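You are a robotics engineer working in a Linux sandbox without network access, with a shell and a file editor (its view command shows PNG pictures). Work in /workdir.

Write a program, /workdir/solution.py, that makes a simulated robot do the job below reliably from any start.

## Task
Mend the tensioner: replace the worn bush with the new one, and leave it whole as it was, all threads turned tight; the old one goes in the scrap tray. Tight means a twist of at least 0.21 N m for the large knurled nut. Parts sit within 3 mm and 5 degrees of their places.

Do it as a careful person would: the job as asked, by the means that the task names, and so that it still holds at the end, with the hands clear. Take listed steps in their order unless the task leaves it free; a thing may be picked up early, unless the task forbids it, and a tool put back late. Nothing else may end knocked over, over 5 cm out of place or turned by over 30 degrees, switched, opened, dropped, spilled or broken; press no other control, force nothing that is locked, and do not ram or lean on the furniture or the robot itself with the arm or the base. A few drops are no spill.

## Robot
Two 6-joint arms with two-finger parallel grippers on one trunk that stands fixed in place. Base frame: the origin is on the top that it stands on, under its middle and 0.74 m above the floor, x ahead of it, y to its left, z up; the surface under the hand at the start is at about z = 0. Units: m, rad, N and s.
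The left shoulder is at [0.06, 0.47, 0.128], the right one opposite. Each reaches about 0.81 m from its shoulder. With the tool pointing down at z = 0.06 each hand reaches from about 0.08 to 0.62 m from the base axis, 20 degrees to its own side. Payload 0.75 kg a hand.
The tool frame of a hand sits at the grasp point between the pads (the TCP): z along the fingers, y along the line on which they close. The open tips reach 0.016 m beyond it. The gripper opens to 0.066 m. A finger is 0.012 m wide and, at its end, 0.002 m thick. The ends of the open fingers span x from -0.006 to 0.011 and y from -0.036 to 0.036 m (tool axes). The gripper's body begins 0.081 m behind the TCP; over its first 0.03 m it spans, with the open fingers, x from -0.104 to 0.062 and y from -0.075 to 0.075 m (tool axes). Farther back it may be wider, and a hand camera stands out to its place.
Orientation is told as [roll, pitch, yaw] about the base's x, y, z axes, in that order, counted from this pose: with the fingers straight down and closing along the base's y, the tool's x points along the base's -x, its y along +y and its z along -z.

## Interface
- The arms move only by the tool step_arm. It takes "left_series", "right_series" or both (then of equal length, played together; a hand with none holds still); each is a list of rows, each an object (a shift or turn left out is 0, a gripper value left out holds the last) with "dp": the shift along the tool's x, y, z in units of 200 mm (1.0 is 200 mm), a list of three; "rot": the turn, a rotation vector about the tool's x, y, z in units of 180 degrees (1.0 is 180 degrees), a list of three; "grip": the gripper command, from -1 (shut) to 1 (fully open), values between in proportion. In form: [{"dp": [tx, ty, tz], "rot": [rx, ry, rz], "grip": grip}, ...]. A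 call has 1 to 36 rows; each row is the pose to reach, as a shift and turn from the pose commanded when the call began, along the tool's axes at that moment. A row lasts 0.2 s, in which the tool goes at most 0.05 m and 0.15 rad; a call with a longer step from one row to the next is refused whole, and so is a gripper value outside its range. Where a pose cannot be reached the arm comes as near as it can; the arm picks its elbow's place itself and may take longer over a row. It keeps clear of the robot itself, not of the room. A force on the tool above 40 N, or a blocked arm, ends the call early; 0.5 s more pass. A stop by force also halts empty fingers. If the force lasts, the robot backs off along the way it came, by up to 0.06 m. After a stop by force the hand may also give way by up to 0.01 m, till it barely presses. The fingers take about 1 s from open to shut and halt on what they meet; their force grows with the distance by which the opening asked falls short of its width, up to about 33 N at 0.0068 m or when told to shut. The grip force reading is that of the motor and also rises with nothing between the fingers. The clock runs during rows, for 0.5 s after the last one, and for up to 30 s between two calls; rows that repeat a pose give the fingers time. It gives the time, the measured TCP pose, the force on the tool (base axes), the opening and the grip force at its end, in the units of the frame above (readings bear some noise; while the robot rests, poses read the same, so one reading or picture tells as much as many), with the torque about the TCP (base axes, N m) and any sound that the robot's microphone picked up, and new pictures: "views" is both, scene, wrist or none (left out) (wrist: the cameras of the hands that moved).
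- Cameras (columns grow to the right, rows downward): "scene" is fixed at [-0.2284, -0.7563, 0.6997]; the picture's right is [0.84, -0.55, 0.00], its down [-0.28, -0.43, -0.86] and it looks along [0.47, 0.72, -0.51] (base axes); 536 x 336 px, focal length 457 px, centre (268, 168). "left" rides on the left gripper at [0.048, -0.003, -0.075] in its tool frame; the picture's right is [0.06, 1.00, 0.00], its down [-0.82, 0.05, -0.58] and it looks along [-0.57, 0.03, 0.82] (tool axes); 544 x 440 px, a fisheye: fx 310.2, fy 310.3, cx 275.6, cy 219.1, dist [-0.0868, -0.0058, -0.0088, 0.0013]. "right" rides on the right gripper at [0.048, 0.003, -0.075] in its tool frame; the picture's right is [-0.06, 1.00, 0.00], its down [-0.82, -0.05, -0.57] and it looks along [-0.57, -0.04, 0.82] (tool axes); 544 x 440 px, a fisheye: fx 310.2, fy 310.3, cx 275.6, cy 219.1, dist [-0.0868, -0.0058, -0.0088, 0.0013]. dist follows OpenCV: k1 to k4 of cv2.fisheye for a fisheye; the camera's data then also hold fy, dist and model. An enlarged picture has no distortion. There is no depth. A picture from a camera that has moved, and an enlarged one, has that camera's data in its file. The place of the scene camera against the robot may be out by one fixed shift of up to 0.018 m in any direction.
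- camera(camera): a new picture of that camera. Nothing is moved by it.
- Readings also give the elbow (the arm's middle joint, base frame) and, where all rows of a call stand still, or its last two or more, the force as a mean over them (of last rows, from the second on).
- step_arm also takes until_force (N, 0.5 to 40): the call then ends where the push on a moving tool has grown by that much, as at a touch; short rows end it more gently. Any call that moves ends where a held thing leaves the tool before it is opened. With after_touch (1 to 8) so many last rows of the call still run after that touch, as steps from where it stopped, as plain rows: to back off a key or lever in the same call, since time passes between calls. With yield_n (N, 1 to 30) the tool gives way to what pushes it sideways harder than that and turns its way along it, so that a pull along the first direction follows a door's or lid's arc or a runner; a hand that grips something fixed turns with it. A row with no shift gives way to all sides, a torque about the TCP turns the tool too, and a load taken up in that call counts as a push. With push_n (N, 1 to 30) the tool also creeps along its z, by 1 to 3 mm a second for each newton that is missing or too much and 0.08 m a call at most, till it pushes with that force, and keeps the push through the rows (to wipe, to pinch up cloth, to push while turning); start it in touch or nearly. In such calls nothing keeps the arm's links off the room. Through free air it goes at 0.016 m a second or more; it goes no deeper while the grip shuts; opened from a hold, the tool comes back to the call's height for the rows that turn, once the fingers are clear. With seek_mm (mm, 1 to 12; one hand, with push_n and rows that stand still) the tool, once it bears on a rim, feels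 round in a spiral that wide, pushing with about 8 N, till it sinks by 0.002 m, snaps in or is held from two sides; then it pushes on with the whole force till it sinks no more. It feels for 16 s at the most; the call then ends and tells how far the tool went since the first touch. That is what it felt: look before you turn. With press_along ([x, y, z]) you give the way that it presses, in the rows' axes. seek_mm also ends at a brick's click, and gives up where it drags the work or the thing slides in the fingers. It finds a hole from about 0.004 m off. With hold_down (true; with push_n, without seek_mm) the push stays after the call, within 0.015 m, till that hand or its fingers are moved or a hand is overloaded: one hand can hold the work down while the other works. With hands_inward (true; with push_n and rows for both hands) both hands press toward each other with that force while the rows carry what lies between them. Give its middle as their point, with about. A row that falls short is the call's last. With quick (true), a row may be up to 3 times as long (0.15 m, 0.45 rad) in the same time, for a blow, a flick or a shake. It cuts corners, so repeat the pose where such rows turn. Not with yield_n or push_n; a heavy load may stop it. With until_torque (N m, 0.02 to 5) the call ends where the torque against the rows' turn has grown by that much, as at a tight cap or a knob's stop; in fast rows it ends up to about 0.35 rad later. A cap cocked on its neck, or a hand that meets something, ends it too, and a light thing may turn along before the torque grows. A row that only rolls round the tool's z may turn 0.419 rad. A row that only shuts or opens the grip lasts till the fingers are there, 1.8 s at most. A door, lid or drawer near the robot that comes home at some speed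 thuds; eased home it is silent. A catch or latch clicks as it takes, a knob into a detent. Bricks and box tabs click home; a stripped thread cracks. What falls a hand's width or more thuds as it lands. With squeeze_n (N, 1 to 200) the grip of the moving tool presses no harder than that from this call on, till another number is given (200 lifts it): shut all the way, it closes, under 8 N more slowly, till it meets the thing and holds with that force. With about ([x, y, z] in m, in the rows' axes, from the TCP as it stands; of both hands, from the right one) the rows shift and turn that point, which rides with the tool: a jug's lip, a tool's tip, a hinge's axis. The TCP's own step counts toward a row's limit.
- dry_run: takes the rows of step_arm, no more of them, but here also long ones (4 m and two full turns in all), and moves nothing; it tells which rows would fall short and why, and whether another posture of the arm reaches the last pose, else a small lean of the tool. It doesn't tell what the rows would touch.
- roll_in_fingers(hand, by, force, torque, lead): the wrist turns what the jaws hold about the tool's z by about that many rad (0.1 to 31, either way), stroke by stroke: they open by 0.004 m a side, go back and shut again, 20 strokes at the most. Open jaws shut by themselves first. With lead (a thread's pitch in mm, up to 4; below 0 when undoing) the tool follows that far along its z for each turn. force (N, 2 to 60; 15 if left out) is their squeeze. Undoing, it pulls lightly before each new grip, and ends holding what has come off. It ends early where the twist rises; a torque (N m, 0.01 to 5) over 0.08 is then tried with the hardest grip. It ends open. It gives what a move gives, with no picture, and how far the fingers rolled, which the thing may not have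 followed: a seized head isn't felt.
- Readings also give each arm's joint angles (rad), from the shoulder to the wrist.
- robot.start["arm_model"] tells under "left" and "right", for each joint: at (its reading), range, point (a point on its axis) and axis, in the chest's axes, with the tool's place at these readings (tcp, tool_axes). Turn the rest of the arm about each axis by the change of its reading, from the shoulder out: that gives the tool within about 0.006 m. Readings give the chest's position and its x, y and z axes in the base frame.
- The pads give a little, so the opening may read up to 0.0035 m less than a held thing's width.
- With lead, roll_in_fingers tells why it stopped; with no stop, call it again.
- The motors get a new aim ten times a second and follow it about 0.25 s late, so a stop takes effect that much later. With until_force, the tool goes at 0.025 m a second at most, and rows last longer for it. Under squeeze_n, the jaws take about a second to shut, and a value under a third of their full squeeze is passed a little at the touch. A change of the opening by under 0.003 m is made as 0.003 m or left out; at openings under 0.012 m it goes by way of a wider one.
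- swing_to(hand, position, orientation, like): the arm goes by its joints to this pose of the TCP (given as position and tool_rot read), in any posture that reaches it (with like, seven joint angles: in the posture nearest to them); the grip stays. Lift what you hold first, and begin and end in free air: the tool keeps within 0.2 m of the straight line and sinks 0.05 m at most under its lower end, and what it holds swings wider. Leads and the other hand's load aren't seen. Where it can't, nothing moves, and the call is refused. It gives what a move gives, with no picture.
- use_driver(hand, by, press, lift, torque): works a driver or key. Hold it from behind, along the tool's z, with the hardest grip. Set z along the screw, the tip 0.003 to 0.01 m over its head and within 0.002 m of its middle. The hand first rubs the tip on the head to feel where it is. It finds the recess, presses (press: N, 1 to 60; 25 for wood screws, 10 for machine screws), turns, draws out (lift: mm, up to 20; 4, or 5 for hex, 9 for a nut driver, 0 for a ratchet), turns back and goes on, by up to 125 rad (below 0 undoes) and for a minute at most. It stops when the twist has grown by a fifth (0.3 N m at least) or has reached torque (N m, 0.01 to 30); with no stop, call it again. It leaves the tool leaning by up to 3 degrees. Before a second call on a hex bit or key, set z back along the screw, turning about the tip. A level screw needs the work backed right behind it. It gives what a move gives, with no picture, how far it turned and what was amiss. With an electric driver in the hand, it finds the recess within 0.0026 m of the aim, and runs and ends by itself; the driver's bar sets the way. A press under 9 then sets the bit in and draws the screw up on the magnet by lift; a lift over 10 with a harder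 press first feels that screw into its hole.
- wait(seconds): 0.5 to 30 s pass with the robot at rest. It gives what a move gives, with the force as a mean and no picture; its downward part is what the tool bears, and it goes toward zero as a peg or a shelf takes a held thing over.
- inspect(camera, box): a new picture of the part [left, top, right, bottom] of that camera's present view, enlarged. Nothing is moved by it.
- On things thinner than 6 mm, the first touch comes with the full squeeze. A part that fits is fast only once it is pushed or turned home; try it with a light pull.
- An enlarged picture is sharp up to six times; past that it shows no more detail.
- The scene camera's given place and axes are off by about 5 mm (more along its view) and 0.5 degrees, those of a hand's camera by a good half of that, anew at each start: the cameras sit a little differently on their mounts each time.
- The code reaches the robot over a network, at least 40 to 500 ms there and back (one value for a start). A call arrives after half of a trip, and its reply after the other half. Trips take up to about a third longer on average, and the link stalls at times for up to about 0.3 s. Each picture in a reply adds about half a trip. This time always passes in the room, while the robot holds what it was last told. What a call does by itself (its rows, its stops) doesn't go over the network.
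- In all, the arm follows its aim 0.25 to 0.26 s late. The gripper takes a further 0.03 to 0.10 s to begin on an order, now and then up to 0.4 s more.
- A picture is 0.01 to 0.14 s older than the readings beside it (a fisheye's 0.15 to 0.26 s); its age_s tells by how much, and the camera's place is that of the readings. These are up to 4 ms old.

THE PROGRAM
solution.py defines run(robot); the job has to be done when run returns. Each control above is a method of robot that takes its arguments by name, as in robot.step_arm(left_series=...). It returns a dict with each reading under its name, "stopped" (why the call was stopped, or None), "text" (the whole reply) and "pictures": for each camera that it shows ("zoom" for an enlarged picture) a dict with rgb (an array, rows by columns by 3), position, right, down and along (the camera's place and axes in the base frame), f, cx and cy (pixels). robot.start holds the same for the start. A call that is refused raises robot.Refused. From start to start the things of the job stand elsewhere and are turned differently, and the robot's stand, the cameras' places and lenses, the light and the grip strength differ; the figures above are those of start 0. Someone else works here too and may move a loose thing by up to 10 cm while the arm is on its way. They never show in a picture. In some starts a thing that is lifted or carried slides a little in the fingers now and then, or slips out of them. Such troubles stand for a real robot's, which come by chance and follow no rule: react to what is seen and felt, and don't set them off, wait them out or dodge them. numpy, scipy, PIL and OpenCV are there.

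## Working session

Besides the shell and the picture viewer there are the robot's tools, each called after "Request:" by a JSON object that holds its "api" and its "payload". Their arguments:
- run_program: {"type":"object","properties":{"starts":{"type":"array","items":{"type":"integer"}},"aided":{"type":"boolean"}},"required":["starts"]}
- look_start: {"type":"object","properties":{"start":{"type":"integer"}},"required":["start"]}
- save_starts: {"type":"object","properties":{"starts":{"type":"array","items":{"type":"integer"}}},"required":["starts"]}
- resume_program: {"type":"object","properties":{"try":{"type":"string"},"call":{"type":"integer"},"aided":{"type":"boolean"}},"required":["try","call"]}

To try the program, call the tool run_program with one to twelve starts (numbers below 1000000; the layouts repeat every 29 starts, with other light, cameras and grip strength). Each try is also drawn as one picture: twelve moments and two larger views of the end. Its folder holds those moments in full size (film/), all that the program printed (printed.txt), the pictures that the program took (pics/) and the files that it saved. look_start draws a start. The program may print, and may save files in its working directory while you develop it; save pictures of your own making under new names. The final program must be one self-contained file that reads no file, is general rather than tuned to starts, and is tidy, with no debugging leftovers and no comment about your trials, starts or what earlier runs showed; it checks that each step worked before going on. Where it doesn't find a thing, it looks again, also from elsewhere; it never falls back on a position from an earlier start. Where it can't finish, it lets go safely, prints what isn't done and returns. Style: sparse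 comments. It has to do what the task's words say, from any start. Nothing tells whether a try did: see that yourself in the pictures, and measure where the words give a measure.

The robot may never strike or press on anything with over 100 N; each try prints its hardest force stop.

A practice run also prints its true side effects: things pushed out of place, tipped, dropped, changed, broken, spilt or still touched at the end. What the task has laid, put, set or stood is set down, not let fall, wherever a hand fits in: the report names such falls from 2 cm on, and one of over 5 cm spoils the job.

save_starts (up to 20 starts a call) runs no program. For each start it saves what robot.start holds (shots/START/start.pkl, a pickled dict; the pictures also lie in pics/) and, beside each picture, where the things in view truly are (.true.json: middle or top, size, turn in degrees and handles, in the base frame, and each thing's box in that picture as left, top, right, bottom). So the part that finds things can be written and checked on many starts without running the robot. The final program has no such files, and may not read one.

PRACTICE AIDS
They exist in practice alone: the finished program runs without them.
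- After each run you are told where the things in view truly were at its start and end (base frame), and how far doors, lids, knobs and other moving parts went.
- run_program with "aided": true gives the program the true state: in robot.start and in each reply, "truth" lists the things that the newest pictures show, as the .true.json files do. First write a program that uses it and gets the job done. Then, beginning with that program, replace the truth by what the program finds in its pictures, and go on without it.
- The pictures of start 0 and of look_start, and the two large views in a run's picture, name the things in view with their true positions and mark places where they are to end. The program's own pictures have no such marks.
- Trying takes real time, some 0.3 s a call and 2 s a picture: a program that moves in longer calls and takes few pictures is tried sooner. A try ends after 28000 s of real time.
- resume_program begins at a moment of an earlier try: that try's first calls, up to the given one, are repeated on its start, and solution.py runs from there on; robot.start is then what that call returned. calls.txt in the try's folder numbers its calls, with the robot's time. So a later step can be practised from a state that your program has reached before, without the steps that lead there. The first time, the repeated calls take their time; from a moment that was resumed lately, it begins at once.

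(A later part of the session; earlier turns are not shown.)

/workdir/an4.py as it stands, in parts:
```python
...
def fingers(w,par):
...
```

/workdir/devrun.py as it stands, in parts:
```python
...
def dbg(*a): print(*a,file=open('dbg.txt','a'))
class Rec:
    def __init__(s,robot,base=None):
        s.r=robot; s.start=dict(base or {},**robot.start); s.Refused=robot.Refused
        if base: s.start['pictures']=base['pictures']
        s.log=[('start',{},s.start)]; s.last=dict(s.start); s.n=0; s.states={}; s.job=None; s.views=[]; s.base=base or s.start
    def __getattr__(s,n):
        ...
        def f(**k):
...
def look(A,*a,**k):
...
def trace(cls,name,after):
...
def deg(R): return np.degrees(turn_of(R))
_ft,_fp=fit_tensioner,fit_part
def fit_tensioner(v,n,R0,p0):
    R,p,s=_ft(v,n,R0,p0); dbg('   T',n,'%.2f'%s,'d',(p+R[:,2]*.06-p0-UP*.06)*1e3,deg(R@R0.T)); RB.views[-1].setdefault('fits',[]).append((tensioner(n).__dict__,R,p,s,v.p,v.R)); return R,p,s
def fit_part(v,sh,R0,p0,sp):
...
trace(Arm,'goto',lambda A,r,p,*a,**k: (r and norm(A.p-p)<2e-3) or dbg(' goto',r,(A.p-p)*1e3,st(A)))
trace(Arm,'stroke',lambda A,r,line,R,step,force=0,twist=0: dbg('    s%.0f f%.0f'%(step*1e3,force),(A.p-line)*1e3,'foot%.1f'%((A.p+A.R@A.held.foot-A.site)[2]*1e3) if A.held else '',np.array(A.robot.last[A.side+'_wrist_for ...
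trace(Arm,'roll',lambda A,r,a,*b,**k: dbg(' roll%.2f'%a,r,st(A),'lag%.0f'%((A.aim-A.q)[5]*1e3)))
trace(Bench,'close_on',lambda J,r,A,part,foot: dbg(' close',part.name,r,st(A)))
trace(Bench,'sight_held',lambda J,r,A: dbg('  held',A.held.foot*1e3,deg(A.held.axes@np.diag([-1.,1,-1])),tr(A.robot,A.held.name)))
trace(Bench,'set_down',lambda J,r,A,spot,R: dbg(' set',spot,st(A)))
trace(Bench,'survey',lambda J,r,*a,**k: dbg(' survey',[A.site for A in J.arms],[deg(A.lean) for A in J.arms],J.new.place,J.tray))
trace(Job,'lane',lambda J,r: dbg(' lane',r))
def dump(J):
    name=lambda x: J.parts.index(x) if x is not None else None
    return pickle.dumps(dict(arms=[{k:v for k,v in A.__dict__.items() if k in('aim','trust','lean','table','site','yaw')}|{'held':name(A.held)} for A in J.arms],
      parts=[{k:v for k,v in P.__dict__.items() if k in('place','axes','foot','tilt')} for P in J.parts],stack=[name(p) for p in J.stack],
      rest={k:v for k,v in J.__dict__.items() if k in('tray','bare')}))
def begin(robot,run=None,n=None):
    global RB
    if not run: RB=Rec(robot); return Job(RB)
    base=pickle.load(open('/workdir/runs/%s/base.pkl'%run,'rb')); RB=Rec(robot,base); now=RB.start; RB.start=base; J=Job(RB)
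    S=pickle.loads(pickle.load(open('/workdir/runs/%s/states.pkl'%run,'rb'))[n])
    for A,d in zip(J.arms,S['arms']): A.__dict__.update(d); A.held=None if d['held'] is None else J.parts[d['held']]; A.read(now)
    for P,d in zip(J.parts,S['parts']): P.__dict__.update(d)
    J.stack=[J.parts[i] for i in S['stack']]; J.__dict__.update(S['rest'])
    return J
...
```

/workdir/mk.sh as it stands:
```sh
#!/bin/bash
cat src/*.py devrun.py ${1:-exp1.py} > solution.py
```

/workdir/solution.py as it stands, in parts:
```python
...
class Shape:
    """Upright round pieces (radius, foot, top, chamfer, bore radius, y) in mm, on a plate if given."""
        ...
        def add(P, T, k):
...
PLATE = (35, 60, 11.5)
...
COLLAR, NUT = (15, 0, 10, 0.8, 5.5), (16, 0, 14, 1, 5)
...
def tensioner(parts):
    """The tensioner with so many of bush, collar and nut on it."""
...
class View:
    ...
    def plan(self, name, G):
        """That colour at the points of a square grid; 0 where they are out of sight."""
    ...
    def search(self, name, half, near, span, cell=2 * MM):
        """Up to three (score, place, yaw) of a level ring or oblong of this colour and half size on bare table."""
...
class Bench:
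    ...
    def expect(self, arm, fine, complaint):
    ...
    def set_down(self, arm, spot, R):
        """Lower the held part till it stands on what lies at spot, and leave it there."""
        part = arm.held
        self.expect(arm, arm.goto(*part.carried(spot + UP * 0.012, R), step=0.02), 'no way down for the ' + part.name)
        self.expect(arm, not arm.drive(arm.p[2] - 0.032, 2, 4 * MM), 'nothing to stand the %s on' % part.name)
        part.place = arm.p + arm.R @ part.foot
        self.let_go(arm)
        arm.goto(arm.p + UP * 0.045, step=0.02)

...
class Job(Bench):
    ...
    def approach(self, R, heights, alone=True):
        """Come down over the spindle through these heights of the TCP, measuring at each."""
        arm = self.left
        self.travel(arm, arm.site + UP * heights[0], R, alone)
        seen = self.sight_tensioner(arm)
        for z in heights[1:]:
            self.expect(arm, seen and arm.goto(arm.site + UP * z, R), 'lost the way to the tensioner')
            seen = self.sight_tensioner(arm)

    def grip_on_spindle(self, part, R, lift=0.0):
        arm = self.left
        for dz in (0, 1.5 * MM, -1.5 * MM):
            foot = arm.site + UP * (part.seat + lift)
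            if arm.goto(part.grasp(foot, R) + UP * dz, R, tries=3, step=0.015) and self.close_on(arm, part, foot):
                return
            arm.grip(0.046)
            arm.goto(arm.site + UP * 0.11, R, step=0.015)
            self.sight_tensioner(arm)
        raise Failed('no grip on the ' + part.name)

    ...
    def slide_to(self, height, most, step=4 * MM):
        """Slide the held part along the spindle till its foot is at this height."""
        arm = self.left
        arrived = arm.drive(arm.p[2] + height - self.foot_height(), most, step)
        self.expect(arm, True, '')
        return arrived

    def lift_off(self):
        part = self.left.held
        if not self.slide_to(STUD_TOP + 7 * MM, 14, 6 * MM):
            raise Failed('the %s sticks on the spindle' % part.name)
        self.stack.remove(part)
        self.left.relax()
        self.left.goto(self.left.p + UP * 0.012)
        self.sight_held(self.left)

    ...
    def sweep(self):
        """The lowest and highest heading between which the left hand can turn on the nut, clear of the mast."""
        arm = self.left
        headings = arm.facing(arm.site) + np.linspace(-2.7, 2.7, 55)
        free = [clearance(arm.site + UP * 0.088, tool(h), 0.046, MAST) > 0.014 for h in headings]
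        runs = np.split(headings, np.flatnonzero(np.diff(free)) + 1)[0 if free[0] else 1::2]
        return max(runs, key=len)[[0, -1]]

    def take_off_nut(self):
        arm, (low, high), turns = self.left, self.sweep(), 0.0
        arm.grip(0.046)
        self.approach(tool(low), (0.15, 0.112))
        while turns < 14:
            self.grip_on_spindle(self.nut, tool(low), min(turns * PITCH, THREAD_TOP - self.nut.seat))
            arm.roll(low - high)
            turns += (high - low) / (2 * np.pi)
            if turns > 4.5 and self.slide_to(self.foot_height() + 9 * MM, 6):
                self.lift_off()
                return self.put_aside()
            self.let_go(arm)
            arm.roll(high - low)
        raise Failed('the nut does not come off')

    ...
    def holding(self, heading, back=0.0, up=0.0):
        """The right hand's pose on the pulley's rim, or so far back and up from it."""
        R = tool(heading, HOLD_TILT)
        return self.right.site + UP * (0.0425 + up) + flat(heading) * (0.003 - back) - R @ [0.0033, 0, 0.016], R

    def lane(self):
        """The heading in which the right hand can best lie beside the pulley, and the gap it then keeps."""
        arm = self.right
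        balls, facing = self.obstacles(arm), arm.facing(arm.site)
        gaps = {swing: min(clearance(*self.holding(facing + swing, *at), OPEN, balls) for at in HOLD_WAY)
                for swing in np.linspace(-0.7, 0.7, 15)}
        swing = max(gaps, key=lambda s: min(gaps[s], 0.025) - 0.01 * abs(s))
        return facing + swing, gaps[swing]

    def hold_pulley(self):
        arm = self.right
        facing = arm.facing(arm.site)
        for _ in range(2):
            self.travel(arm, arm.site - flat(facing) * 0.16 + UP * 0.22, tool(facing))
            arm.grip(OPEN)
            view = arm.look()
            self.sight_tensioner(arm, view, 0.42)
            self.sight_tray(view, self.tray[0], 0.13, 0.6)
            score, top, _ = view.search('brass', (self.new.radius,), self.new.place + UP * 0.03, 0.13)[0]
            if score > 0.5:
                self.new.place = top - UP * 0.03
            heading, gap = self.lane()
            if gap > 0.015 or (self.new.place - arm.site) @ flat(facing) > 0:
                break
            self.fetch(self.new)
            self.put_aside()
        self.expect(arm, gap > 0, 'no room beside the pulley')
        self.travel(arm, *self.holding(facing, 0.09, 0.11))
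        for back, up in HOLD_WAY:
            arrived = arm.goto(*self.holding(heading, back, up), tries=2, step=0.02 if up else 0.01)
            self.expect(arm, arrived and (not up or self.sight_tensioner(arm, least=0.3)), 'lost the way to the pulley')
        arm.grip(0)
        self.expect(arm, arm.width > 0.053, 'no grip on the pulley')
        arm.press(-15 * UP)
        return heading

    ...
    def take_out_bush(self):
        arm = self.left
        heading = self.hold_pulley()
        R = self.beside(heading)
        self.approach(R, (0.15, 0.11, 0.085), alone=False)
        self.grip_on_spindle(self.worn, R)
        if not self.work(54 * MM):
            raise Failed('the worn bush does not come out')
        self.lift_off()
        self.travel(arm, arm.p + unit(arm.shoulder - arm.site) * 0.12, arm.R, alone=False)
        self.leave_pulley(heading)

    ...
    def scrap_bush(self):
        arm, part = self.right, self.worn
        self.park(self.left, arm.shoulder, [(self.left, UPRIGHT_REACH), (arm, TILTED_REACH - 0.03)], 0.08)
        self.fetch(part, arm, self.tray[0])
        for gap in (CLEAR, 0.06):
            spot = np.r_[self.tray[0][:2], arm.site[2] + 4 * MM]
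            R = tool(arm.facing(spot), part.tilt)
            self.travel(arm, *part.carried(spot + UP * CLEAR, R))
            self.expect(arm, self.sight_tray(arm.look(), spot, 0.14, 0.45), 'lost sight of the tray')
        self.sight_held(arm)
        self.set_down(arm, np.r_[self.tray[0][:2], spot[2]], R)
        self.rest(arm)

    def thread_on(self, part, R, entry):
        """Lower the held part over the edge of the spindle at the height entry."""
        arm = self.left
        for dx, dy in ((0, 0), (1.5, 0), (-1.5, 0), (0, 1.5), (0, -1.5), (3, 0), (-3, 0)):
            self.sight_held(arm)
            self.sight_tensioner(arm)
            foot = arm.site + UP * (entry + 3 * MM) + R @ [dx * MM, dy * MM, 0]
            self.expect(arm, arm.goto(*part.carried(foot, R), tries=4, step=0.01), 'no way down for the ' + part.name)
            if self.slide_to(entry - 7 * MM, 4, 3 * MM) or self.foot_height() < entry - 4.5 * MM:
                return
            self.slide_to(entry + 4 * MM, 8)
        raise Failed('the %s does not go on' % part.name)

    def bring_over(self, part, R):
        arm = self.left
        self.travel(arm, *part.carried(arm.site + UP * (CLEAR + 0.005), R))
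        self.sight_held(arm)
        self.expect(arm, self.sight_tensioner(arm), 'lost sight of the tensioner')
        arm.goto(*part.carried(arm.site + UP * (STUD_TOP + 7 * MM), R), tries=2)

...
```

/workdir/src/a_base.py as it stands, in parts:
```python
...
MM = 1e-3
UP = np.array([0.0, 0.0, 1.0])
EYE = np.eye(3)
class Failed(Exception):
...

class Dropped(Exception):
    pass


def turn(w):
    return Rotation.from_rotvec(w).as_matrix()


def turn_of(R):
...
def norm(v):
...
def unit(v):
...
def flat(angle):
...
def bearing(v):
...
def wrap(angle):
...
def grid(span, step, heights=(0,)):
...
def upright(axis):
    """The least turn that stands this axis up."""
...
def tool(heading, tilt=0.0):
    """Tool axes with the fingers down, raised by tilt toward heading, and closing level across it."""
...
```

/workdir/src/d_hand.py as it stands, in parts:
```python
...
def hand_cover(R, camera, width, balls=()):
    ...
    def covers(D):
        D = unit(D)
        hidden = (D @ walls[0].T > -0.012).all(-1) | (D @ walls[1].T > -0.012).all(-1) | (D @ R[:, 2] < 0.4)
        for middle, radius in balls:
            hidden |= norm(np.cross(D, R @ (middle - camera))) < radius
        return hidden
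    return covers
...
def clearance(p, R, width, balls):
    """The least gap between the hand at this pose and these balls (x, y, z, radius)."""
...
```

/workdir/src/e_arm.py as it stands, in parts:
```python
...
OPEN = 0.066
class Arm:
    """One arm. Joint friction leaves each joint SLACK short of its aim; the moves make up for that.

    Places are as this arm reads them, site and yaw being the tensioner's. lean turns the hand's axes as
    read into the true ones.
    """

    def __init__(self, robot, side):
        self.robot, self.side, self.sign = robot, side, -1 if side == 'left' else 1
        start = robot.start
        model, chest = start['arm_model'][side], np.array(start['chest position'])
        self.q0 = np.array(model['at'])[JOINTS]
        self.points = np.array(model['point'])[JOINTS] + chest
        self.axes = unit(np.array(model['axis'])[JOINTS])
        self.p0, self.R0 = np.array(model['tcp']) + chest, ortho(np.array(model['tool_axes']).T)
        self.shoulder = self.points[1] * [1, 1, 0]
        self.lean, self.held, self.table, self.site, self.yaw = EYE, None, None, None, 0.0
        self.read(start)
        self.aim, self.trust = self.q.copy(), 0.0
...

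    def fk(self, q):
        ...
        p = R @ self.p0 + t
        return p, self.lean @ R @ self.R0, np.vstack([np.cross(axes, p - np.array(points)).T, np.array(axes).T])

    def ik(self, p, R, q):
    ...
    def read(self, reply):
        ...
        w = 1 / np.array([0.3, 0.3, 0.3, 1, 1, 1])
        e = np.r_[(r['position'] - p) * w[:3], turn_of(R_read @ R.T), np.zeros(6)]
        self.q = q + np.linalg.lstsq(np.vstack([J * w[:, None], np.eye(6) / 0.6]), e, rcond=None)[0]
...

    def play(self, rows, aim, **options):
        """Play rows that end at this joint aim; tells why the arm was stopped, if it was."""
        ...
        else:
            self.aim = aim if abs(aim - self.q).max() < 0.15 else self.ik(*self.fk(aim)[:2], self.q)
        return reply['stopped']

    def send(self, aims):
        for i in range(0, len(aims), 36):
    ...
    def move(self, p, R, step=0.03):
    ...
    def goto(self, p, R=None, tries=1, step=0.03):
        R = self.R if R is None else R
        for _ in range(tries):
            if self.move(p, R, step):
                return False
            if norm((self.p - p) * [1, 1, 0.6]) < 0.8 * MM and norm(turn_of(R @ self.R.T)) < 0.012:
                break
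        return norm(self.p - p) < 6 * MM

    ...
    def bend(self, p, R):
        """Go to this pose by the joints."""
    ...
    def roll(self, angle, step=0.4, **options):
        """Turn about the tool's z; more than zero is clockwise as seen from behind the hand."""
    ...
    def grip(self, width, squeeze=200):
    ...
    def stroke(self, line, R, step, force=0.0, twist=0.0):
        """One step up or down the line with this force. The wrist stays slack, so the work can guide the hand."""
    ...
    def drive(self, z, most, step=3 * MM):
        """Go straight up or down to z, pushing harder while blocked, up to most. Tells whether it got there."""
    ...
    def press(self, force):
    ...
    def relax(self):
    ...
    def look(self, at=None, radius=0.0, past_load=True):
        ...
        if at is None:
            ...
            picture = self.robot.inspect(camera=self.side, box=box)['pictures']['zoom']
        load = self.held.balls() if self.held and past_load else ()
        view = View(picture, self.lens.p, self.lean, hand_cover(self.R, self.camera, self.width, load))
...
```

```bash
cd /workdir; python3 - <<'E'
p='src/a_base.py'; s=open(p).read()
s=s.replace('''class Dropped(Exception):
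    pass
''','''class Dropped(Exception):
    def __init__(self, arm):
        self.arm = arm
''')
open(p,'w').write(s)

p='src/d_hand.py'; s=open(p).read(); open(p,'w').write(s.rstrip()+'\n\n\n')

p='src/e_arm.py'; s=open(p).read()
s=s.replace('''    Places are as this arm reads them, site and yaw being the tensioner's. lean turns the hand's axes as
    read into the true ones.
''','''    lean and shift correct the hand's axes and place as read.
''')
s=s.replace("self.lean, self.held, self.table, self.site, self.yaw = EYE, None, None, None, 0.0","self.lean, self.shift, self.held, self.table = EYE, np.zeros(3), None, None")
s=s.replace("        return p, self.lean @ R @ self.R0, np.vstack([np.cross(axes, p - np.array(points)).T, np.array(axes).T])",
"        J = np.vstack([np.cross(axes, p - np.array(points)).T, np.array(axes).T])\n        return p + self.shift, self.lean @ R @ self.R0, J")
s=s.replace("(r['position'] - p) * w[:3]","(r['position'] + self.shift - p) * w[:3]")
s=s.replace('''            self.aim = aim if abs(aim - self.q).max() < 0.15 else self.ik(*self.fk(aim)[:2], self.q)
''','''            self.aim = aim if abs(aim - self.q).max() < 0.15 else self.ik(*self.fk(aim)[:2], self.q)
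        if self.held and self.width < self.held.width - 7 * MM:
            raise Dropped(self)
''')
s=s.replace('''        for _ in range(tries):
            if self.move(p, R, step):
                return False
            if norm((self.p - p) * [1, 1, 0.6]) < 0.8 * MM and norm(turn_of(R @ self.R.T)) < 0.012:
                break
''','''        for left in range(tries, -1, -1):
            if self.move(p, R, step):
                return False
            miss = max(norm((self.p - p) * [1, 1, 0.6]), 0.066 * norm(turn_of(R @ self.R.T)))
            if miss < (0.8 * MM if left > 1 else 3.5 * MM):
                break
''')
s=s.replace('''    def play(self''','''    def correct(self, lean, shift):
        self.lean, self.shift = lean, shift
        self.p, self.R, self.J = self.fk(self.q)

    def play(self''')
s=s.replace("load = self.held.balls() if","load = self.held.balls(self.held.axes, self.held.foot) if")
open(p,'w').write(s.rstrip()+'\n\n\n')
p='src/d_hand.py'; s=open(p).read()
s=s.replace('''        for middle, radius in balls:
            hidden |= norm(np.cross(D, R @ (middle - camera))) < radius
''','''        for ball in balls:
            hidden |= norm(np.cross(D, R @ (ball[:3] - camera))) < ball[3] + MM
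''')
open(p,'w').write(s)
E
cat > src/f_bench.py <<'E'
# ---------------------------------------------------------------- finding and carrying

CELL = 5 * MM
FLOOR = grid(0.45, CELL) + [0.15, 0, 0]
MAST = np.array([(-0.3 * max(z - 0.06, 0), 0, z, np.interp(z, (0.04, 0.11, 0.14), (0.047, 0.036, 0.022)))
                 for z in np.arange(0.01, 0.45, 0.015)])
LOOKOUTS = [(0.2, 0.09, 0.0), (0.32, 0.05, 0.0), (0.12, 0.2, 0.7), (0.25, 0.26, 0.0), (0.15, 0.03, -0.6)]
TRAY = (0.065, 0.055)
UPRIGHT_REACH, TILTED_REACH = 0.54, 0.62
CLEAR = 0.105


class Part:
    """place, yaw: its pose on the table. foot, axes: its pose in the hand. level: its height on the spindle."""

    def __init__(self, name, colour, pieces, seat, bite, offset=2 * MM):
        self.name, self.colour, self.pieces, self.bite, self.offset = name, colour, pieces, bite, offset
        self.radius, self.height = pieces[0][0] * MM, pieces[0][2] * MM
        self.seat = self.level = seat
        self.place = self.axes = self.foot = None
        self.yaw, self.tilt, self.fell = 0.0, 0.0, False
        self.lay(0.0)

    def lay(self, slant):
        """Take the part to rest with its axis this far from upright."""
        self.slant, self.shape = slant, Shape(*self.pieces, slant=slant)
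        self.width = 2 * self.shape.pieces[int(slant == HEADLONG), 0]
        self.grip_height = {0.0: self.height - self.bite, HEADLONG: 21 * MM}.get(slant, 12 * MM)

    def balls(self, R, p):
        return np.c_[self.shape.middles @ R.T + p, self.shape.sizes]

    def grasp(self, foot, R):
        """The TCP's place for gripping the part that stands at foot."""
        return foot + UP * (self.grip_height + 4 * MM) - R @ [self.offset, 0, 12 * MM]

    def carried(self, foot, R):
        """The hand's pose, near the axes R, that holds the part as it would rest at foot."""
        R = upright(R @ self.axes[:, 2]) @ R
        return foot - R @ self.foot, R


class Bench:
    """site and yaw are the tensioner's. Places are as the left arm reads them; the right one is matched to it."""

    def __init__(self, robot):
        self.left, self.right = self.arms = Arm(robot, 'left'), Arm(robot, 'right')
        self.nut = Part('nut', 'grey', NUT, 70 * MM, 12.5 * MM, 0.5 * MM)
        self.collar = Part('collar', 'grey', COLLAR, 60 * MM, 8 * MM)
        self.worn = Part('worn bush', 'brown', BUSH, 26 * MM, 7.5 * MM)
        self.new = Part('new bush', 'brass', BUSH, 26 * MM, 7 * MM)
        self.parts = [self.nut, self.collar, self.worn, self.new]
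        self.stack = [self.worn, self.collar, self.nut]
        self.site, self.yaw, self.tray = None, 0.0, None
        self.bare, self.clutter = False, np.zeros((0, 4))

    def other(self, arm):
        return self.right if arm is self.left else self.left

    def on_table(self, but=None):
        return [part for part in self.parts if part.place is not None and part is not but]

    def rise(self, arm, z):
        if arm.p[2] < z - 0.01:
            arm.goto(np.r_[arm.p[:2], z])

    def rest(self, arm):
        home = arm.shoulder + flat(arm.sign * 0.6) * 0.27 + UP * 0.3
        if norm(arm.p - home) > 0.05:
            self.rise(arm, 0.13)
            arm.bend(home, tool(arm.sign * 0.6))

    def travel(self, arm, p, R, alone=True):
        """Go above everything on the table to this pose, with the other arm out of the way."""
        if alone:
            self.rest(self.other(arm))
        self.rise(arm, 0.145 if arm.held in (self.worn, self.new) else 0.125)
        expect(arm.bend(p, R) or arm.goto(p, R), 'the %s arm did not get where it was sent' % arm.side)

    def note_clutter(self):
        """Take the large patches that are neither bare table nor known things to be tall obstacles."""
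        depth = cv2.distanceTransform((~self.bare).astype('u1'), cv2.DIST_L2, 3).ravel() * CELL
        edge = (depth > 0.033) & (depth < 0.04) & (norm(FLOOR - self.site) < 0.4) & (norm(FLOOR * [1, 1, 0]) > 0.12)
        edge &= (norm(FLOOR - self.site) > 0.09) & (norm(FLOOR - self.tray[0]) > 0.09) & (FLOOR[:, 0] > 0)
        self.clutter = np.array([(*p[:2], z, 0.033) for p in FLOOR[edge][::2]
                                 for z in np.arange(0.02, 0.2, 0.04)]).reshape(-1, 4)

    def obstacles(self, but=None, spindle=True):
        balls = [MAST, self.clutter] + [part.balls(turn(UP * part.yaw), part.place) for part in self.on_table(but)]
        if spindle:
            balls += [[*(self.site + UP * z), r] for z, r in ((0.037, 0.031), (0.06, 0.018), (0.076, 0.018))]
        middle, yaw = self.tray
        G = grid(1, 0.125)
        rim = G[abs(G).max(1) == 1] * [*TRAY, 0] @ turn(UP * yaw).T
        return np.vstack(balls + [[*(middle + p)[:2], self.site[2] + 0.022, 0.008] for p in rim])

    def stance(self, arm, part, foot):
        """The hand's axes for gripping the part at foot, turned so as to keep clear of what stands around."""
        balls, facing = self.obstacles(part, norm((foot - self.site)[:2]) > 0.02), arm.facing(foot)
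        if not part.slant:
            swings = np.linspace(-0.6, 0.6, 7) if part.tilt > 0.05 else np.linspace(-2.6, 2.6, 27)
        elif arm.held or part.slant == HEADLONG:
            swings = [-np.pi / 2, np.pi / 2]
        else:
            swings = [s for s in wrap(part.yaw - facing + np.array([0, np.pi])) if abs(s) < 2.7]

        def merit(swing):
            R = tool(facing + swing, part.tilt)
            return min(clearance(part.grasp(foot, R), R, 0.05, balls), 0.025) - 0.002 * abs(swing)
        return tool(facing + max(swings, key=merit), part.tilt)

    def tilt_for(self, arm, *places):
        return float(np.clip((max(map(arm.distance, places)) - UPRIGHT_REACH) / 0.2, 0, 0.5))

    def sight_tensioner(self, arm, view=None, least=0.33, guess=None):
        """Measure the tensioner anew, and with it how the hand leans. Tells whether it was seen."""
        view = view or arm.look()
        site, yaw = guess or (self.site, self.yaw)
        R, p, score = fit_tensioner(view, tensioner(self.stack), turn(UP * yaw), site)
        if score < least:
            return False
        fix, before = upright(R[:, 2]), arm.p
        site, self.yaw = arm.p + fix @ (p - arm.p), bearing(fix @ R[:, 0])
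        if arm is self.left or self.site is None:
            self.site = site
        arm.correct(fix @ arm.lean, arm.shift + self.site - site)
        view.p, view.R = arm.p + fix @ (view.p - before), fix @ view.R
        return True

    def find_tensioner(self, arm, view):
        if self.site is not None and self.sight_tensioner(arm, view, 0.42):
            return True
        found = view.search('green', np.array(PLATE[:2]) * MM, np.array([0.15, 0, 0.012]), 0.4, 4 * MM)
        return any(self.sight_tensioner(arm, view, 0.42, (place * [1, 1, 0], yaw))
                   for score, place, yaw in found if score > 0.45)

    def survey(self, part, tray=False):
        """Look over the table from one place after another till the part, and the tray if asked for, are found."""
        part.place, seen = None, set()
        for x, y, swing in LOOKOUTS:
            for arm in self.arms:
                spot = np.array([x, y if arm is self.left else -y - 0.12, 0.3])
                self.travel(arm, spot, tool(arm.sign * (np.pi / 2 - swing)))
                view = arm.look()
                if self.find_tensioner(arm, view):
                    seen.add(arm)
                if self.site is None:
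                    continue
                floor = np.array([0.15, 0, self.site[2]])
                self.bare |= view.plan('table', FLOOR + UP * floor[2]) > 0
                if part.place is None:
                    part.place = next(iter(self.candidates(view, part, floor, 0.42, 0.5)), None)
                if tray:
                    self.sight_tray(view, floor, 0.42, 0.55 if self.tray is None else 0.7)
                if part.place is not None and self.tray and (len(seen) == 2 or not tray):
                    return
        expect(self.site is not None, 'the tensioner was not found')
        expect(self.tray, 'the scrap tray was not found')
        expect(part.place is not None, 'the %s was not found' % part.name)

    def candidates(self, view, part, near, span, least):
        """Places round near that have the part's colour and size and are not taken by something else."""
        taken = [(np.zeros(3), 0.07), (self.site, 0.04)] + [(other.place, 0.025) for other in self.on_table(part)]

        def open_to(G):
            reached = np.minimum(self.left.distance(G), self.right.distance(G)) < TILTED_REACH + 0.02
            return np.all([reached] + [norm((G - p)[:, :2]) > r for p, r in taken], 0)
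        found = view.search(part.colour, (part.radius,), near + UP * (part.height - 3 * MM), span, where=open_to)
        return [np.r_[top[:2], near[2]] for score, top, _ in found if score > least]

    def sight_tray(self, view, near, span, least):
        score, place, yaw = view.search('red', TRAY, near + UP * 0.022, span, 4 * MM)[0]
        if score > least:
            self.tray = place - UP * 0.022, yaw
        return score > least

    def sight(self, arm, part, span=0.0):
        """Measure the part where it rests on the table, searching so far round its last place."""
        view = arm.look() if span else arm.look(part.place + UP * part.height * 0.7, 0.038)
        ways = [(part.slant, part.yaw)]
        if part.fell and part.pieces is BUSH:
            ways = [(0.0, 0.0), (HEADLONG, 0.0)] + [(LYING, yaw) for yaw in np.radians(np.arange(0, 360, 20))]
        for guess in self.candidates(view, part, part.place, span, 0.4) if span else [part.place]:
            fits = [fit_part(view, Shape(*part.pieces, slant=slant), turn(UP * yaw),
                             guess + flat(yaw) * 6 * MM * (slant == LYING and span > 0),
                             [0.01, 0.01, 0.004, 0.02, 0.02, 0.15]) + (slant,) for slant, yaw in ways]
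            R, p, score, slant = max(fits, key=lambda f: f[2])
            if score > 0.3:
                part.place, part.yaw = p, bearing(R[:, 0])
                part.lay(slant)
                return True
        return False

    def sight_held(self, arm):
        """Measure how the held part sits in the fingers."""
        part = arm.held
        R, p = arm.R @ part.axes, arm.p + arm.R @ part.foot
        pinch = arm.p + arm.R @ [part.offset, 0, 12 * MM]
        view = arm.look(p + R[:, 2] * part.height * 0.7, 0.033, past_load=False)
        fits = []
        for pivot in np.radians([0, 7, -7, 14, -14, 22, -22]):
            S = turn(arm.R[:, 1] * pivot)
            fits.append(fit_part(view, part.shape, S @ R, pinch + S @ (p - pinch), [0.003, 0.001, 0.0015, 0.01, 0.04, 0.01]))
            if fits[0][2] > 0.5:
                break
        R, p, score = max(fits, key=lambda f: f[2])
        if score > 0.3:
            part.axes, part.foot = arm.R.T @ R, arm.R.T @ (p - arm.p)

    def close_on(self, arm, part, foot, squeeze=200):
        """Shut the fingers; tells whether they hold the part."""
        arm.grip(0, squeeze)
        if not -2.4 * MM < arm.width - part.width < 0.6 * MM:
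            return False
        heading = bearing(arm.R[:, 1]) - np.pi / 2
        heading += np.pi * (part.slant == LYING and np.cos(heading - part.yaw) < 0)
        arm.held, part.place, part.fell = part, None, False
        part.axes, part.foot = arm.R.T @ turn(UP * heading), arm.R.T @ (foot - arm.p) * [1, 0, 1]
        return True

    def let_go(self, arm):
        arm.relax()
        arm.held = None
        arm.grip(0.048)

    def pick(self, arm, part, tilt=0.0, R=None):
        """Take the part from the table; tells whether the hand has it. If not, its place is found anew."""
        part.place, part.tilt = np.r_[part.place[:2], self.site[2]], tilt
        planned, slant, yaw = part.place, part.slant, part.yaw
        R = self.stance(arm, part, planned) if R is None else R
        arm.grip(0.054)
        self.travel(arm, part.grasp(planned, R) + UP * (0.125 - part.grip_height), R)
        for span, gap in ((0.14, 0.05), (0.02, 0.017), (0, 0)):
            if not self.sight(arm, part, span) and not (span == 0.02 and self.sight(arm, part)):
                self.survey(part)
                return False
            swing = wrap(part.yaw - yaw) * (slant == LYING)
            if norm((part.place - planned)[:2]) > 0.03 or part.slant != slant or abs(swing) > 0.4:
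                return False
            R, yaw = turn(UP * swing) @ R, part.yaw
            if not arm.goto(part.grasp(part.place, R) + UP * gap, R, tries=1 if gap > 0.02 else 2, step=0.02):
                return False
        if not self.close_on(arm, part, part.place):
            arm.grip(0.054)
            return False
        arm.goto(arm.p + UP * 0.02, step=0.01)
        self.sight_held(arm)
        return True

    def free_spot(self, near, reaches, apart=0.1):
        """The bare place closest to near that these arms reach and that leaves room for a hand."""
        room = cv2.distanceTransform(self.bare.astype('u1'), cv2.DIST_L2, 3).ravel() * CELL
        gaps = [room - 0.04, norm(FLOOR) - 0.125, norm((FLOOR - self.site)[:, :2]) - apart]
        gaps += [norm((FLOOR - part.place)[:, :2]) - 0.07 for part in self.on_table()]
        gaps += [reach - arm.distance(FLOOR) for arm, reach in reaches] + [arm.distance(FLOOR) - 0.22 for arm in self.arms]
        gap = np.min(gaps, 0)
        expect(gap.max() > -0.01, 'no free place on the table')
        return FLOOR[np.argmax(20 * np.minimum(gap, 0) + 2 * np.minimum(gap, 0.015) - norm(FLOOR - near))]

    def set_down(self, arm, spot, R):
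        """Lower the held part till it stands on what lies at spot, and leave it there."""
        part = arm.held
        expect(arm.goto(*part.carried(spot + UP * 0.016, R), step=0.02), 'no way down for the ' + part.name)
        expect(not arm.drive(arm.p[2] - 0.04, 2, 4 * MM), 'nothing to stand the %s on' % part.name)
        part.place, part.yaw = arm.p + arm.R @ part.foot, bearing(arm.R @ part.axes[:, 0])
        self.let_go(arm)
        arm.goto(arm.p + UP * 0.045, step=0.02)

    def park(self, arm, near, reaches, apart=0.1):
        """Stand the held part on a free place of the table."""
        part = arm.held
        for _ in range(4):
            spot = self.free_spot(near, reaches, apart) + UP * self.site[2]
            R = self.stance(arm, part, spot)
            self.travel(arm, *part.carried(spot + UP * CLEAR, R))
            taken = arm.look().plan('table', FLOOR + UP * spot[2]) < 0
            taken &= (norm(FLOOR - spot) < 0.035).reshape(taken.shape)
            if taken.sum() < 8:
                self.sight_held(arm)
                self.set_down(arm, spot, R)
                self.sight(arm, part, 0.03)
                return
            self.bare &= ~taken
        raise Failed('no free place for the ' + part.name)

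    def stand_up(self, arm, part):
        """One move toward standing a fallen bush up: lay it across the arm's reach, or tip it from there."""
        if part.slant == HEADLONG:
            part.yaw = arm.facing(part.place) + np.pi / 2
        R = tool(part.yaw, -LYING / 2)
        room = min(clearance(part.grasp(part.place, r), r, 0.054, self.obstacles(part)) for r in (R, tool(part.yaw, LYING / 2)))
        if room < 0.01 or abs(np.cos(part.yaw - arm.facing(part.place))) > 0.5 or arm.distance(part.place) > 0.5:
            if self.pick(arm, part):
                self.park(arm, self.site + unit(arm.shoulder - self.site) * 0.25, [(arm, 0.45)], 0.2)
        elif self.pick(arm, part, R=R):
            spot, old = np.r_[(arm.p + arm.R @ part.foot)[:2], self.site[2]], part.shape
            part.lay(part.slant - LYING)
            part.foot = part.foot + part.axes @ (old.shift - old.R @ part.shape.R.T @ part.shape.shift)
            part.axes = part.axes @ old.R @ part.shape.R.T
            arm.goto(arm.p + UP * 0.03)
            arm.goto(*part.carried(spot + UP * 0.04, arm.R))
            self.sight_held(arm)
            self.set_down(arm, spot, arm.R)
            part.lay(LYING if part.slant else 0.0)
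            part.fell = True

    def fetch(self, part, arm, to=None):
        """Get the part into this hand, by way of the table where it stands too far. to: where it is to go, if far."""
        for _ in range(12):
            distance = arm.distance(part.place)
            if part.slant and (to is None or max(distance, arm.distance(to)) > UPRIGHT_REACH):
                self.stand_up(min(self.arms, key=lambda a: a.distance(part.place)), part)
            elif distance < (UPRIGHT_REACH + 0.008 if to is None else TILTED_REACH):
                if self.pick(arm, part, 0.0 if to is None else self.tilt_for(arm, part.place, to)):
                    return
            else:
                carrier = arm if distance < TILTED_REACH else self.other(arm)
                if self.pick(carrier, part, max(self.tilt_for(carrier, part.place), 0.2 * (carrier is self.right))):
                    self.hand_over(carrier, arm)
        raise Failed('could not pick up the ' + part.name)

    def hand_over(self, carrier, arm):
        """Stand the held part where this arm can take it."""
        reaches = [(carrier, UPRIGHT_REACH + 0.2 * carrier.held.tilt),
                   (arm, UPRIGHT_REACH - 0.02 if arm is self.left else TILTED_REACH - 0.03)]
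        self.park(carrier, self.site + unit(arm.shoulder - self.site) * 0.13, reaches, 0.08)


E
python3 - <<'E'
p='/workdir/src/a_base.py'; s=open(p).read()
s=s.replace('''def turn(w):''','''def expect(fine, complaint):
    if not fine:
        raise Failed(complaint)


def turn(w):''')
open(p,'w').write(s)
E
cat > src/g_job.py <<'E'
# ---------------------------------------------------------------- the job

PITCH, STUD_TOP, THREAD_TOP, JOURNAL_TOP, PULLEY_TOP = np.array([1.5, 87, 78, 60, 50]) * MM
TIP = np.array([3.3, 0, 16]) * MM
HOLD_TILT = np.radians(72)
HOLD_WAY = [(0.1, 0.055), (0.06, 0.035), (0.03, 0.03), (0.018, 0), (0, 0)]


class Job(Bench):
    """The left hand does the work on the spindle; the right one holds the pulley and serves the tray."""

    holder = None

    def look_round(self):
        for arm in self.arms:
            facing = arm.facing(arm.p)
            arm.goto(arm.shoulder + flat(facing) * 0.33 + UP * 0.32, tool(facing))
        self.survey(self.new, tray=True)
        self.note_clutter()

    def approach(self, R, heights):
        """Come down over the spindle through these heights of the TCP, measuring at each."""
        arm = self.left
        self.travel(arm, self.site + UP * heights[0], R, alone=not self.holder)
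        seen = self.sight_tensioner(arm)
        for z in heights[1:]:
            expect(seen and arm.goto(self.site + UP * z, R), 'lost the way to the tensioner')
            seen = self.sight_tensioner(arm)

    def grip_on_spindle(self, part, R, squeeze=200):
        arm = self.left
        for dz in (0, 1.5 * MM, -1.5 * MM):
            foot = self.site + UP * part.level
            if arm.goto(part.grasp(foot, R) + UP * dz, R, tries=3, step=0.015) and self.close_on(arm, part, foot, squeeze):
                return
            arm.grip(0.046)
            arm.goto(self.site + UP * 0.11, R, step=0.015)
            self.sight_tensioner(arm)
        raise Failed('no grip on the ' + part.name)

    def foot_height(self):
        arm = self.left
        return (arm.p + arm.R @ arm.held.foot - self.site)[2]

    def slide_to(self, height, most, step=4 * MM):
        """Slide the held part along the spindle till its foot is at this height."""
        return self.left.drive(self.left.p[2] + height - self.foot_height(), most, step)

    def lift_off(self):
        arm, part = self.left, self.left.held
        expect(self.slide_to(STUD_TOP + 7 * MM, 14, 6 * MM), 'the %s sticks on the spindle' % part.name)
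        self.stack.remove(part)
        arm.relax()
        arm.goto(arm.p + UP * 0.012)
        self.sight_held(arm)

    def put_aside(self):
        arm = self.left
        self.park(arm, self.site + unit(arm.shoulder - self.site) * 0.13, [(arm, UPRIGHT_REACH)])

    def sweep(self):
        """The lowest and highest heading between which the left hand can turn on the nut, clear of the mast."""
        headings = self.left.facing(self.site) + np.linspace(-2.7, 2.7, 55)
        free = [clearance(self.site + UP * 0.088, tool(h), 0.046, MAST) > 0.014 for h in headings]
        runs = np.split(headings, np.flatnonzero(np.diff(free)) + 1)[0 if free[0] else 1::2]
        return max(runs, key=len)[[0, -1]]

    def take_off_nut(self):
        arm, nut, (low, high) = self.left, self.nut, self.sweep()
        if nut not in self.stack:
            return
        arm.grip(0.046)
        self.approach(tool(low), (0.15, 0.112))
        for _ in range(int(14 * 2 * np.pi / (high - low))):
            self.grip_on_spindle(nut, tool(low))
            arm.roll(low - high)
            nut.level = min(nut.level + PITCH * (high - low) / (2 * np.pi), THREAD_TOP)
            if nut.level > THREAD_TOP - 1.2 * MM and self.slide_to(self.foot_height() + 9 * MM, 6):
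                self.lift_off()
                return self.put_aside()
            self.let_go(arm)
            arm.roll(high - low)
        raise Failed('the nut does not come off')

    def take_off_collar(self):
        arm, collar = self.left, self.collar
        if collar in self.stack:
            R = self.stance(arm, collar, self.site + UP * collar.seat)
            self.approach(R, (0.14, 0.1))
            self.grip_on_spindle(collar, R)
            self.lift_off()
            self.put_aside()

    def holding(self, heading, back=0.0, up=0.0):
        """The right hand's pose on the pulley's rim, or so far back and up from it."""
        R = tool(heading, HOLD_TILT)
        return self.site + UP * (0.0425 + up) + flat(heading) * (0.003 - back) - R @ TIP, R

    def lane(self, but=None):
        """The heading in which the right hand can best lie beside the pulley, and the gap it then keeps."""
        balls, facing = self.obstacles(but, spindle=False), self.right.facing(self.site)
        gaps = {swing: min(clearance(*self.holding(facing + swing, *at), OPEN, balls) for at in HOLD_WAY)
                for swing in np.linspace(-1.05, 1.05, 43)}
        swing = max(gaps, key=lambda s: min(gaps[s], 0.02) - 0.01 * abs(s))
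        return facing + swing, gaps[swing]

    def hold_pulley(self):
        arm = self.right
        facing = arm.facing(self.site)
        for _ in range(3):
            self.travel(arm, self.site - flat(facing) * 0.16 + UP * 0.22, tool(facing))
            arm.grip(OPEN)
            view = arm.look()
            self.sight_tensioner(arm, view, 0.42)
            self.sight_tray(view, self.tray[0], 0.13, 0.6)
            self.new.place = next(iter(self.candidates(view, self.new, self.new.place, 0.13, 0.5)), self.new.place)
            heading, gap = self.lane()
            blocker = max(self.on_table(), key=lambda part: self.lane(part)[1])
            if gap > 0.015 or self.lane(blocker)[1] < gap + 0.004:
                break
            self.fetch(blocker, self.left)
            self.put_aside()
        expect(gap > -0.005, 'no room beside the pulley')
        self.travel(arm, *self.holding(facing, 0.1, 0.11))
        self.holder = heading, arm.lean, arm.shift
        arm.goto(*self.holding(heading, 0.1, 0.09))
        misses = 0
        for back, up in HOLD_WAY:
            expect(misses < 2 and arm.goto(*self.holding(heading, back, up), tries=2, step=0.02 if up else 0.01),
                   'lost the way to the pulley')
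            if up:
                misses = 0 if self.sight_tensioner(arm, least=0.3) else misses + 1
        arm.grip(0)
        expect(arm.width > 0.053, 'no grip on the pulley')
        arm.press(-15 * UP)

    def leave_pulley(self):
        if not self.holder:
            return
        arm, (heading, lean, shift), self.holder = self.right, self.holder, None
        arm.relax()
        arm.grip(OPEN)
        for back, up in HOLD_WAY[-2::-1]:
            arm.goto(*self.holding(heading, back, up + 0.004), step=0.015)
        arm.goto(*self.holding(arm.facing(self.site), 0.1, 0.13))
        arm.correct(lean, shift)
        self.rest(arm)

    def beside(self):
        """The left hand's axes over the spindle while the right hand holds the pulley."""
        hand = [(-0.082, 0, -0.125), (-0.06, 0, -0.125), (0, -0.05, -0.09), (0, 0, -0.09), (0, 0.05, -0.09)]
        balls = np.vstack([MAST, np.c_[self.right.p + hand @ self.right.R.T, np.full(len(hand), 0.03)]])
        headings = self.left.facing(self.site) + np.linspace(-2.6, 2.6, 53)
        return tool(max(headings, key=lambda h: min(clearance(self.site + UP * z, tool(h + twist), 0.046, balls)
                                                    for z in (0.067, 0.11) for twist in (-0.25, 0.25))))

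    def work_out(self, height, force=6.0):
        """Work the tight bush up to this height, twisting it to and fro."""
        arm, part = self.left, self.left.held
        line, R = arm.p, arm.R
        for i in range(45):
            part.level = self.foot_height()
            if part.level > height - MM:
                arm.stroke(line, R, 0.0)
                return True
            arm.stroke(line, R, 2 * MM, force, 0.25 * (-1) ** i)
            gain = self.foot_height() - part.level
            force = np.clip(force + (2 if gain < 1.5 * MM else -4 if gain > 5 * MM else 0), 0, 22)
        return False

    def take_out_bush(self):
        arm, worn = self.left, self.worn
        if worn not in self.stack:
            return
        self.hold_pulley()
        R = self.beside()
        self.approach(R, (0.15, 0.11, 0.059 + worn.level))
        self.grip_on_spindle(worn, R)
        expect(self.work_out(PULLEY_TOP + 4 * MM), 'the worn bush does not come out')
        self.lift_off()
        self.travel(arm, arm.p + unit(arm.shoulder - self.site) * 0.12, arm.R, alone=False)
        self.leave_pulley()
        self.hand_over(arm, self.right)

    def scrap_bush(self):
        arm, part = self.right, self.worn
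        self.fetch(part, arm, self.tray[0])
        for _ in range(2):
            spot = np.r_[self.tray[0][:2], self.site[2] + 4 * MM]
            R = tool(arm.facing(spot), part.tilt)
            self.travel(arm, *part.carried(spot + UP * CLEAR, R))
            expect(self.sight_tray(arm.look(), spot, 0.14, 0.45), 'lost sight of the tray')
        self.sight_held(arm)
        self.set_down(arm, np.r_[self.tray[0][:2], spot[2]], R)
        self.rest(arm)

    def put_on(self, part, entry, rest, R=None):
        """Fetch the part, lower it over the spindle's edge at the height entry, and leave it at the height rest."""
        arm = self.left
        if part in self.stack:
            return
        self.fetch(part, arm)
        R = self.stance(arm, part, self.site + UP * part.seat) if R is None else R
        self.travel(arm, *part.carried(self.site + UP * (CLEAR + 0.005), R))
        self.sight_held(arm)
        expect(self.sight_tensioner(arm), 'lost sight of the tensioner')
        arm.goto(*part.carried(self.site + UP * (STUD_TOP + 7 * MM), R), tries=2)
        if entry < STUD_TOP:
            self.sight_tensioner(arm)
            arm.goto(*part.carried(self.site + UP * (entry + 7 * MM), R), tries=2, step=0.01)
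        for dx, dy in ((0, 0), (0, 0), (1.2, 0), (-1.2, 0), (0, 1.2), (0, -1.2), (2.4, 0), (-2.4, 0)):
            self.sight_held(arm)
            self.sight_tensioner(arm)
            foot = self.site + UP * (entry + 3 * MM) + R @ [dx * MM, dy * MM, 0]
            expect(arm.goto(*part.carried(foot, R), tries=4, step=0.01), 'no way down for the ' + part.name)
            if self.slide_to(entry - 7 * MM, 4, 3 * MM) or self.foot_height() < entry - 4.5 * MM:
                break
            self.slide_to(entry + 4 * MM, 8)
        else:
            raise Failed('the %s does not go on' % part.name)
        self.slide_to(rest - 5 * MM, 6)
        part.level = rest
        self.stack.append(part)
        self.let_go(arm)

    def feel(self, width, height, R, force=2):
        """Press with the finger tips, this far apart, on what lies at about this height; the height they get to."""
        arm = self.left
        arm.goto(self.site + UP * max(height + 5 * MM, (arm.p + arm.R @ TIP - self.site)[2] + 5 * MM) - R @ TIP, R, step=0.01)
        arm.grip(width)
        arm.goto(self.site + UP * (height + 5 * MM) - R @ TIP, R, tries=3, step=0.01)
        arm.drive(arm.p[2] - 0.04, force, 3 * MM)
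        return (arm.p + arm.R @ TIP - self.site)[2]

    def fit_bush(self):
        arm, new = self.left, self.new
        self.put_on(new, JOURNAL_TOP, PULLEY_TOP - 2 * MM)
        R = self.stance(arm, new, self.site + UP * new.seat)
        dbg('FEEL', self.feel(0.022, new.level + new.height, R, 28))
        arm.relax()
        dbg('FEEL bush', self.feel(0.022, new.seat + new.height, R))
        dbg('FEEL pulley', self.feel(0.044, PULLEY_TOP, R))
        new.level = new.seat
        arm.goto(self.site + UP * 0.125, step=0.015)

    def fit_collar(self):
        self.put_on(self.collar, STUD_TOP, self.collar.seat)
        self.left.goto(self.site + UP * 0.125, step=0.015)

    def start_nut(self):
        self.put_on(self.nut, STUD_TOP, THREAD_TOP, tool(self.sweep()[1]))
E
python3 - <<'E'
p='/workdir/devrun.py'; s=open(p).read()
s=s.replace("R,p,s=_ft(v,n,R0,p0); dbg('   T',n,'%.2f'%s,","R,p,s=_ft(v,n,R0,p0); dbg('   T v%d'%(len(RB.views)-1),len(n.pieces)-7,'%.2f'%s,").replace("append((tensioner(n).__dict__,","append((n.__dict__,")
s=s.replace("A.held.foot-A.site)","A.held.foot-RB.job.site)")
s=s.replace("lambda J,r,A,part,foot: dbg(' close'","lambda J,r,A,part,*a: dbg(' close'")
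s=s.replace("[A.site for A in J.arms],[deg(A.lean) for A in J.arms],J.new.place,J.tray","J.site*1e3,J.right.shift*1e3,[deg(A.lean) for A in J.arms],a[0].name,a[0].place,J.tray[0],'%.0f'%np.degrees(J.tray[1])")
s=s.replace("trace(Job,'lane',lambda J,r: dbg(' lane',r))","trace(Job,'lane',lambda J,r,but=None: but or dbg(' lane %.0f gap %.0f'%(np.degrees(r[0]-J.right.facing(J.site)),r[1]*1e3)))\ntrace(Job,'beside',lambda J,r: dbg(' beside %.0f'%np.degrees(wrap(bearing(r[:,1])-np.pi/2-J.holder[0]))))")
s=s.replace("('aim','trust','lean','table','site','yaw')","('aim','trust','lean','table','shift')").replace("('place','axes','foot','tilt')","('place','axes','foot','tilt','level','yaw','fell','slant')").replace("('tray','bare')","('tray','bare','site','yaw','clutter','holder')")
s=s.replace("if not run: RB=Rec(robot); return Job(RB)","if not run: RB=Rec(robot); RB.job=Job(RB); return RB.job").replace("J=Job(RB)\n","J=RB.job=Job(RB)\n")
s=s.replace("P.__dict__.update(d)\n","P.__dict__.update(d); P.lay(P.slant)\n")
s=s.replace("s.job=None; ","s.job=None; ")
open(p,'w').write(s)
E
./mk.sh; python3 -c "exec(open('solution.py').read())" && echo ok
```

```text
ok
```

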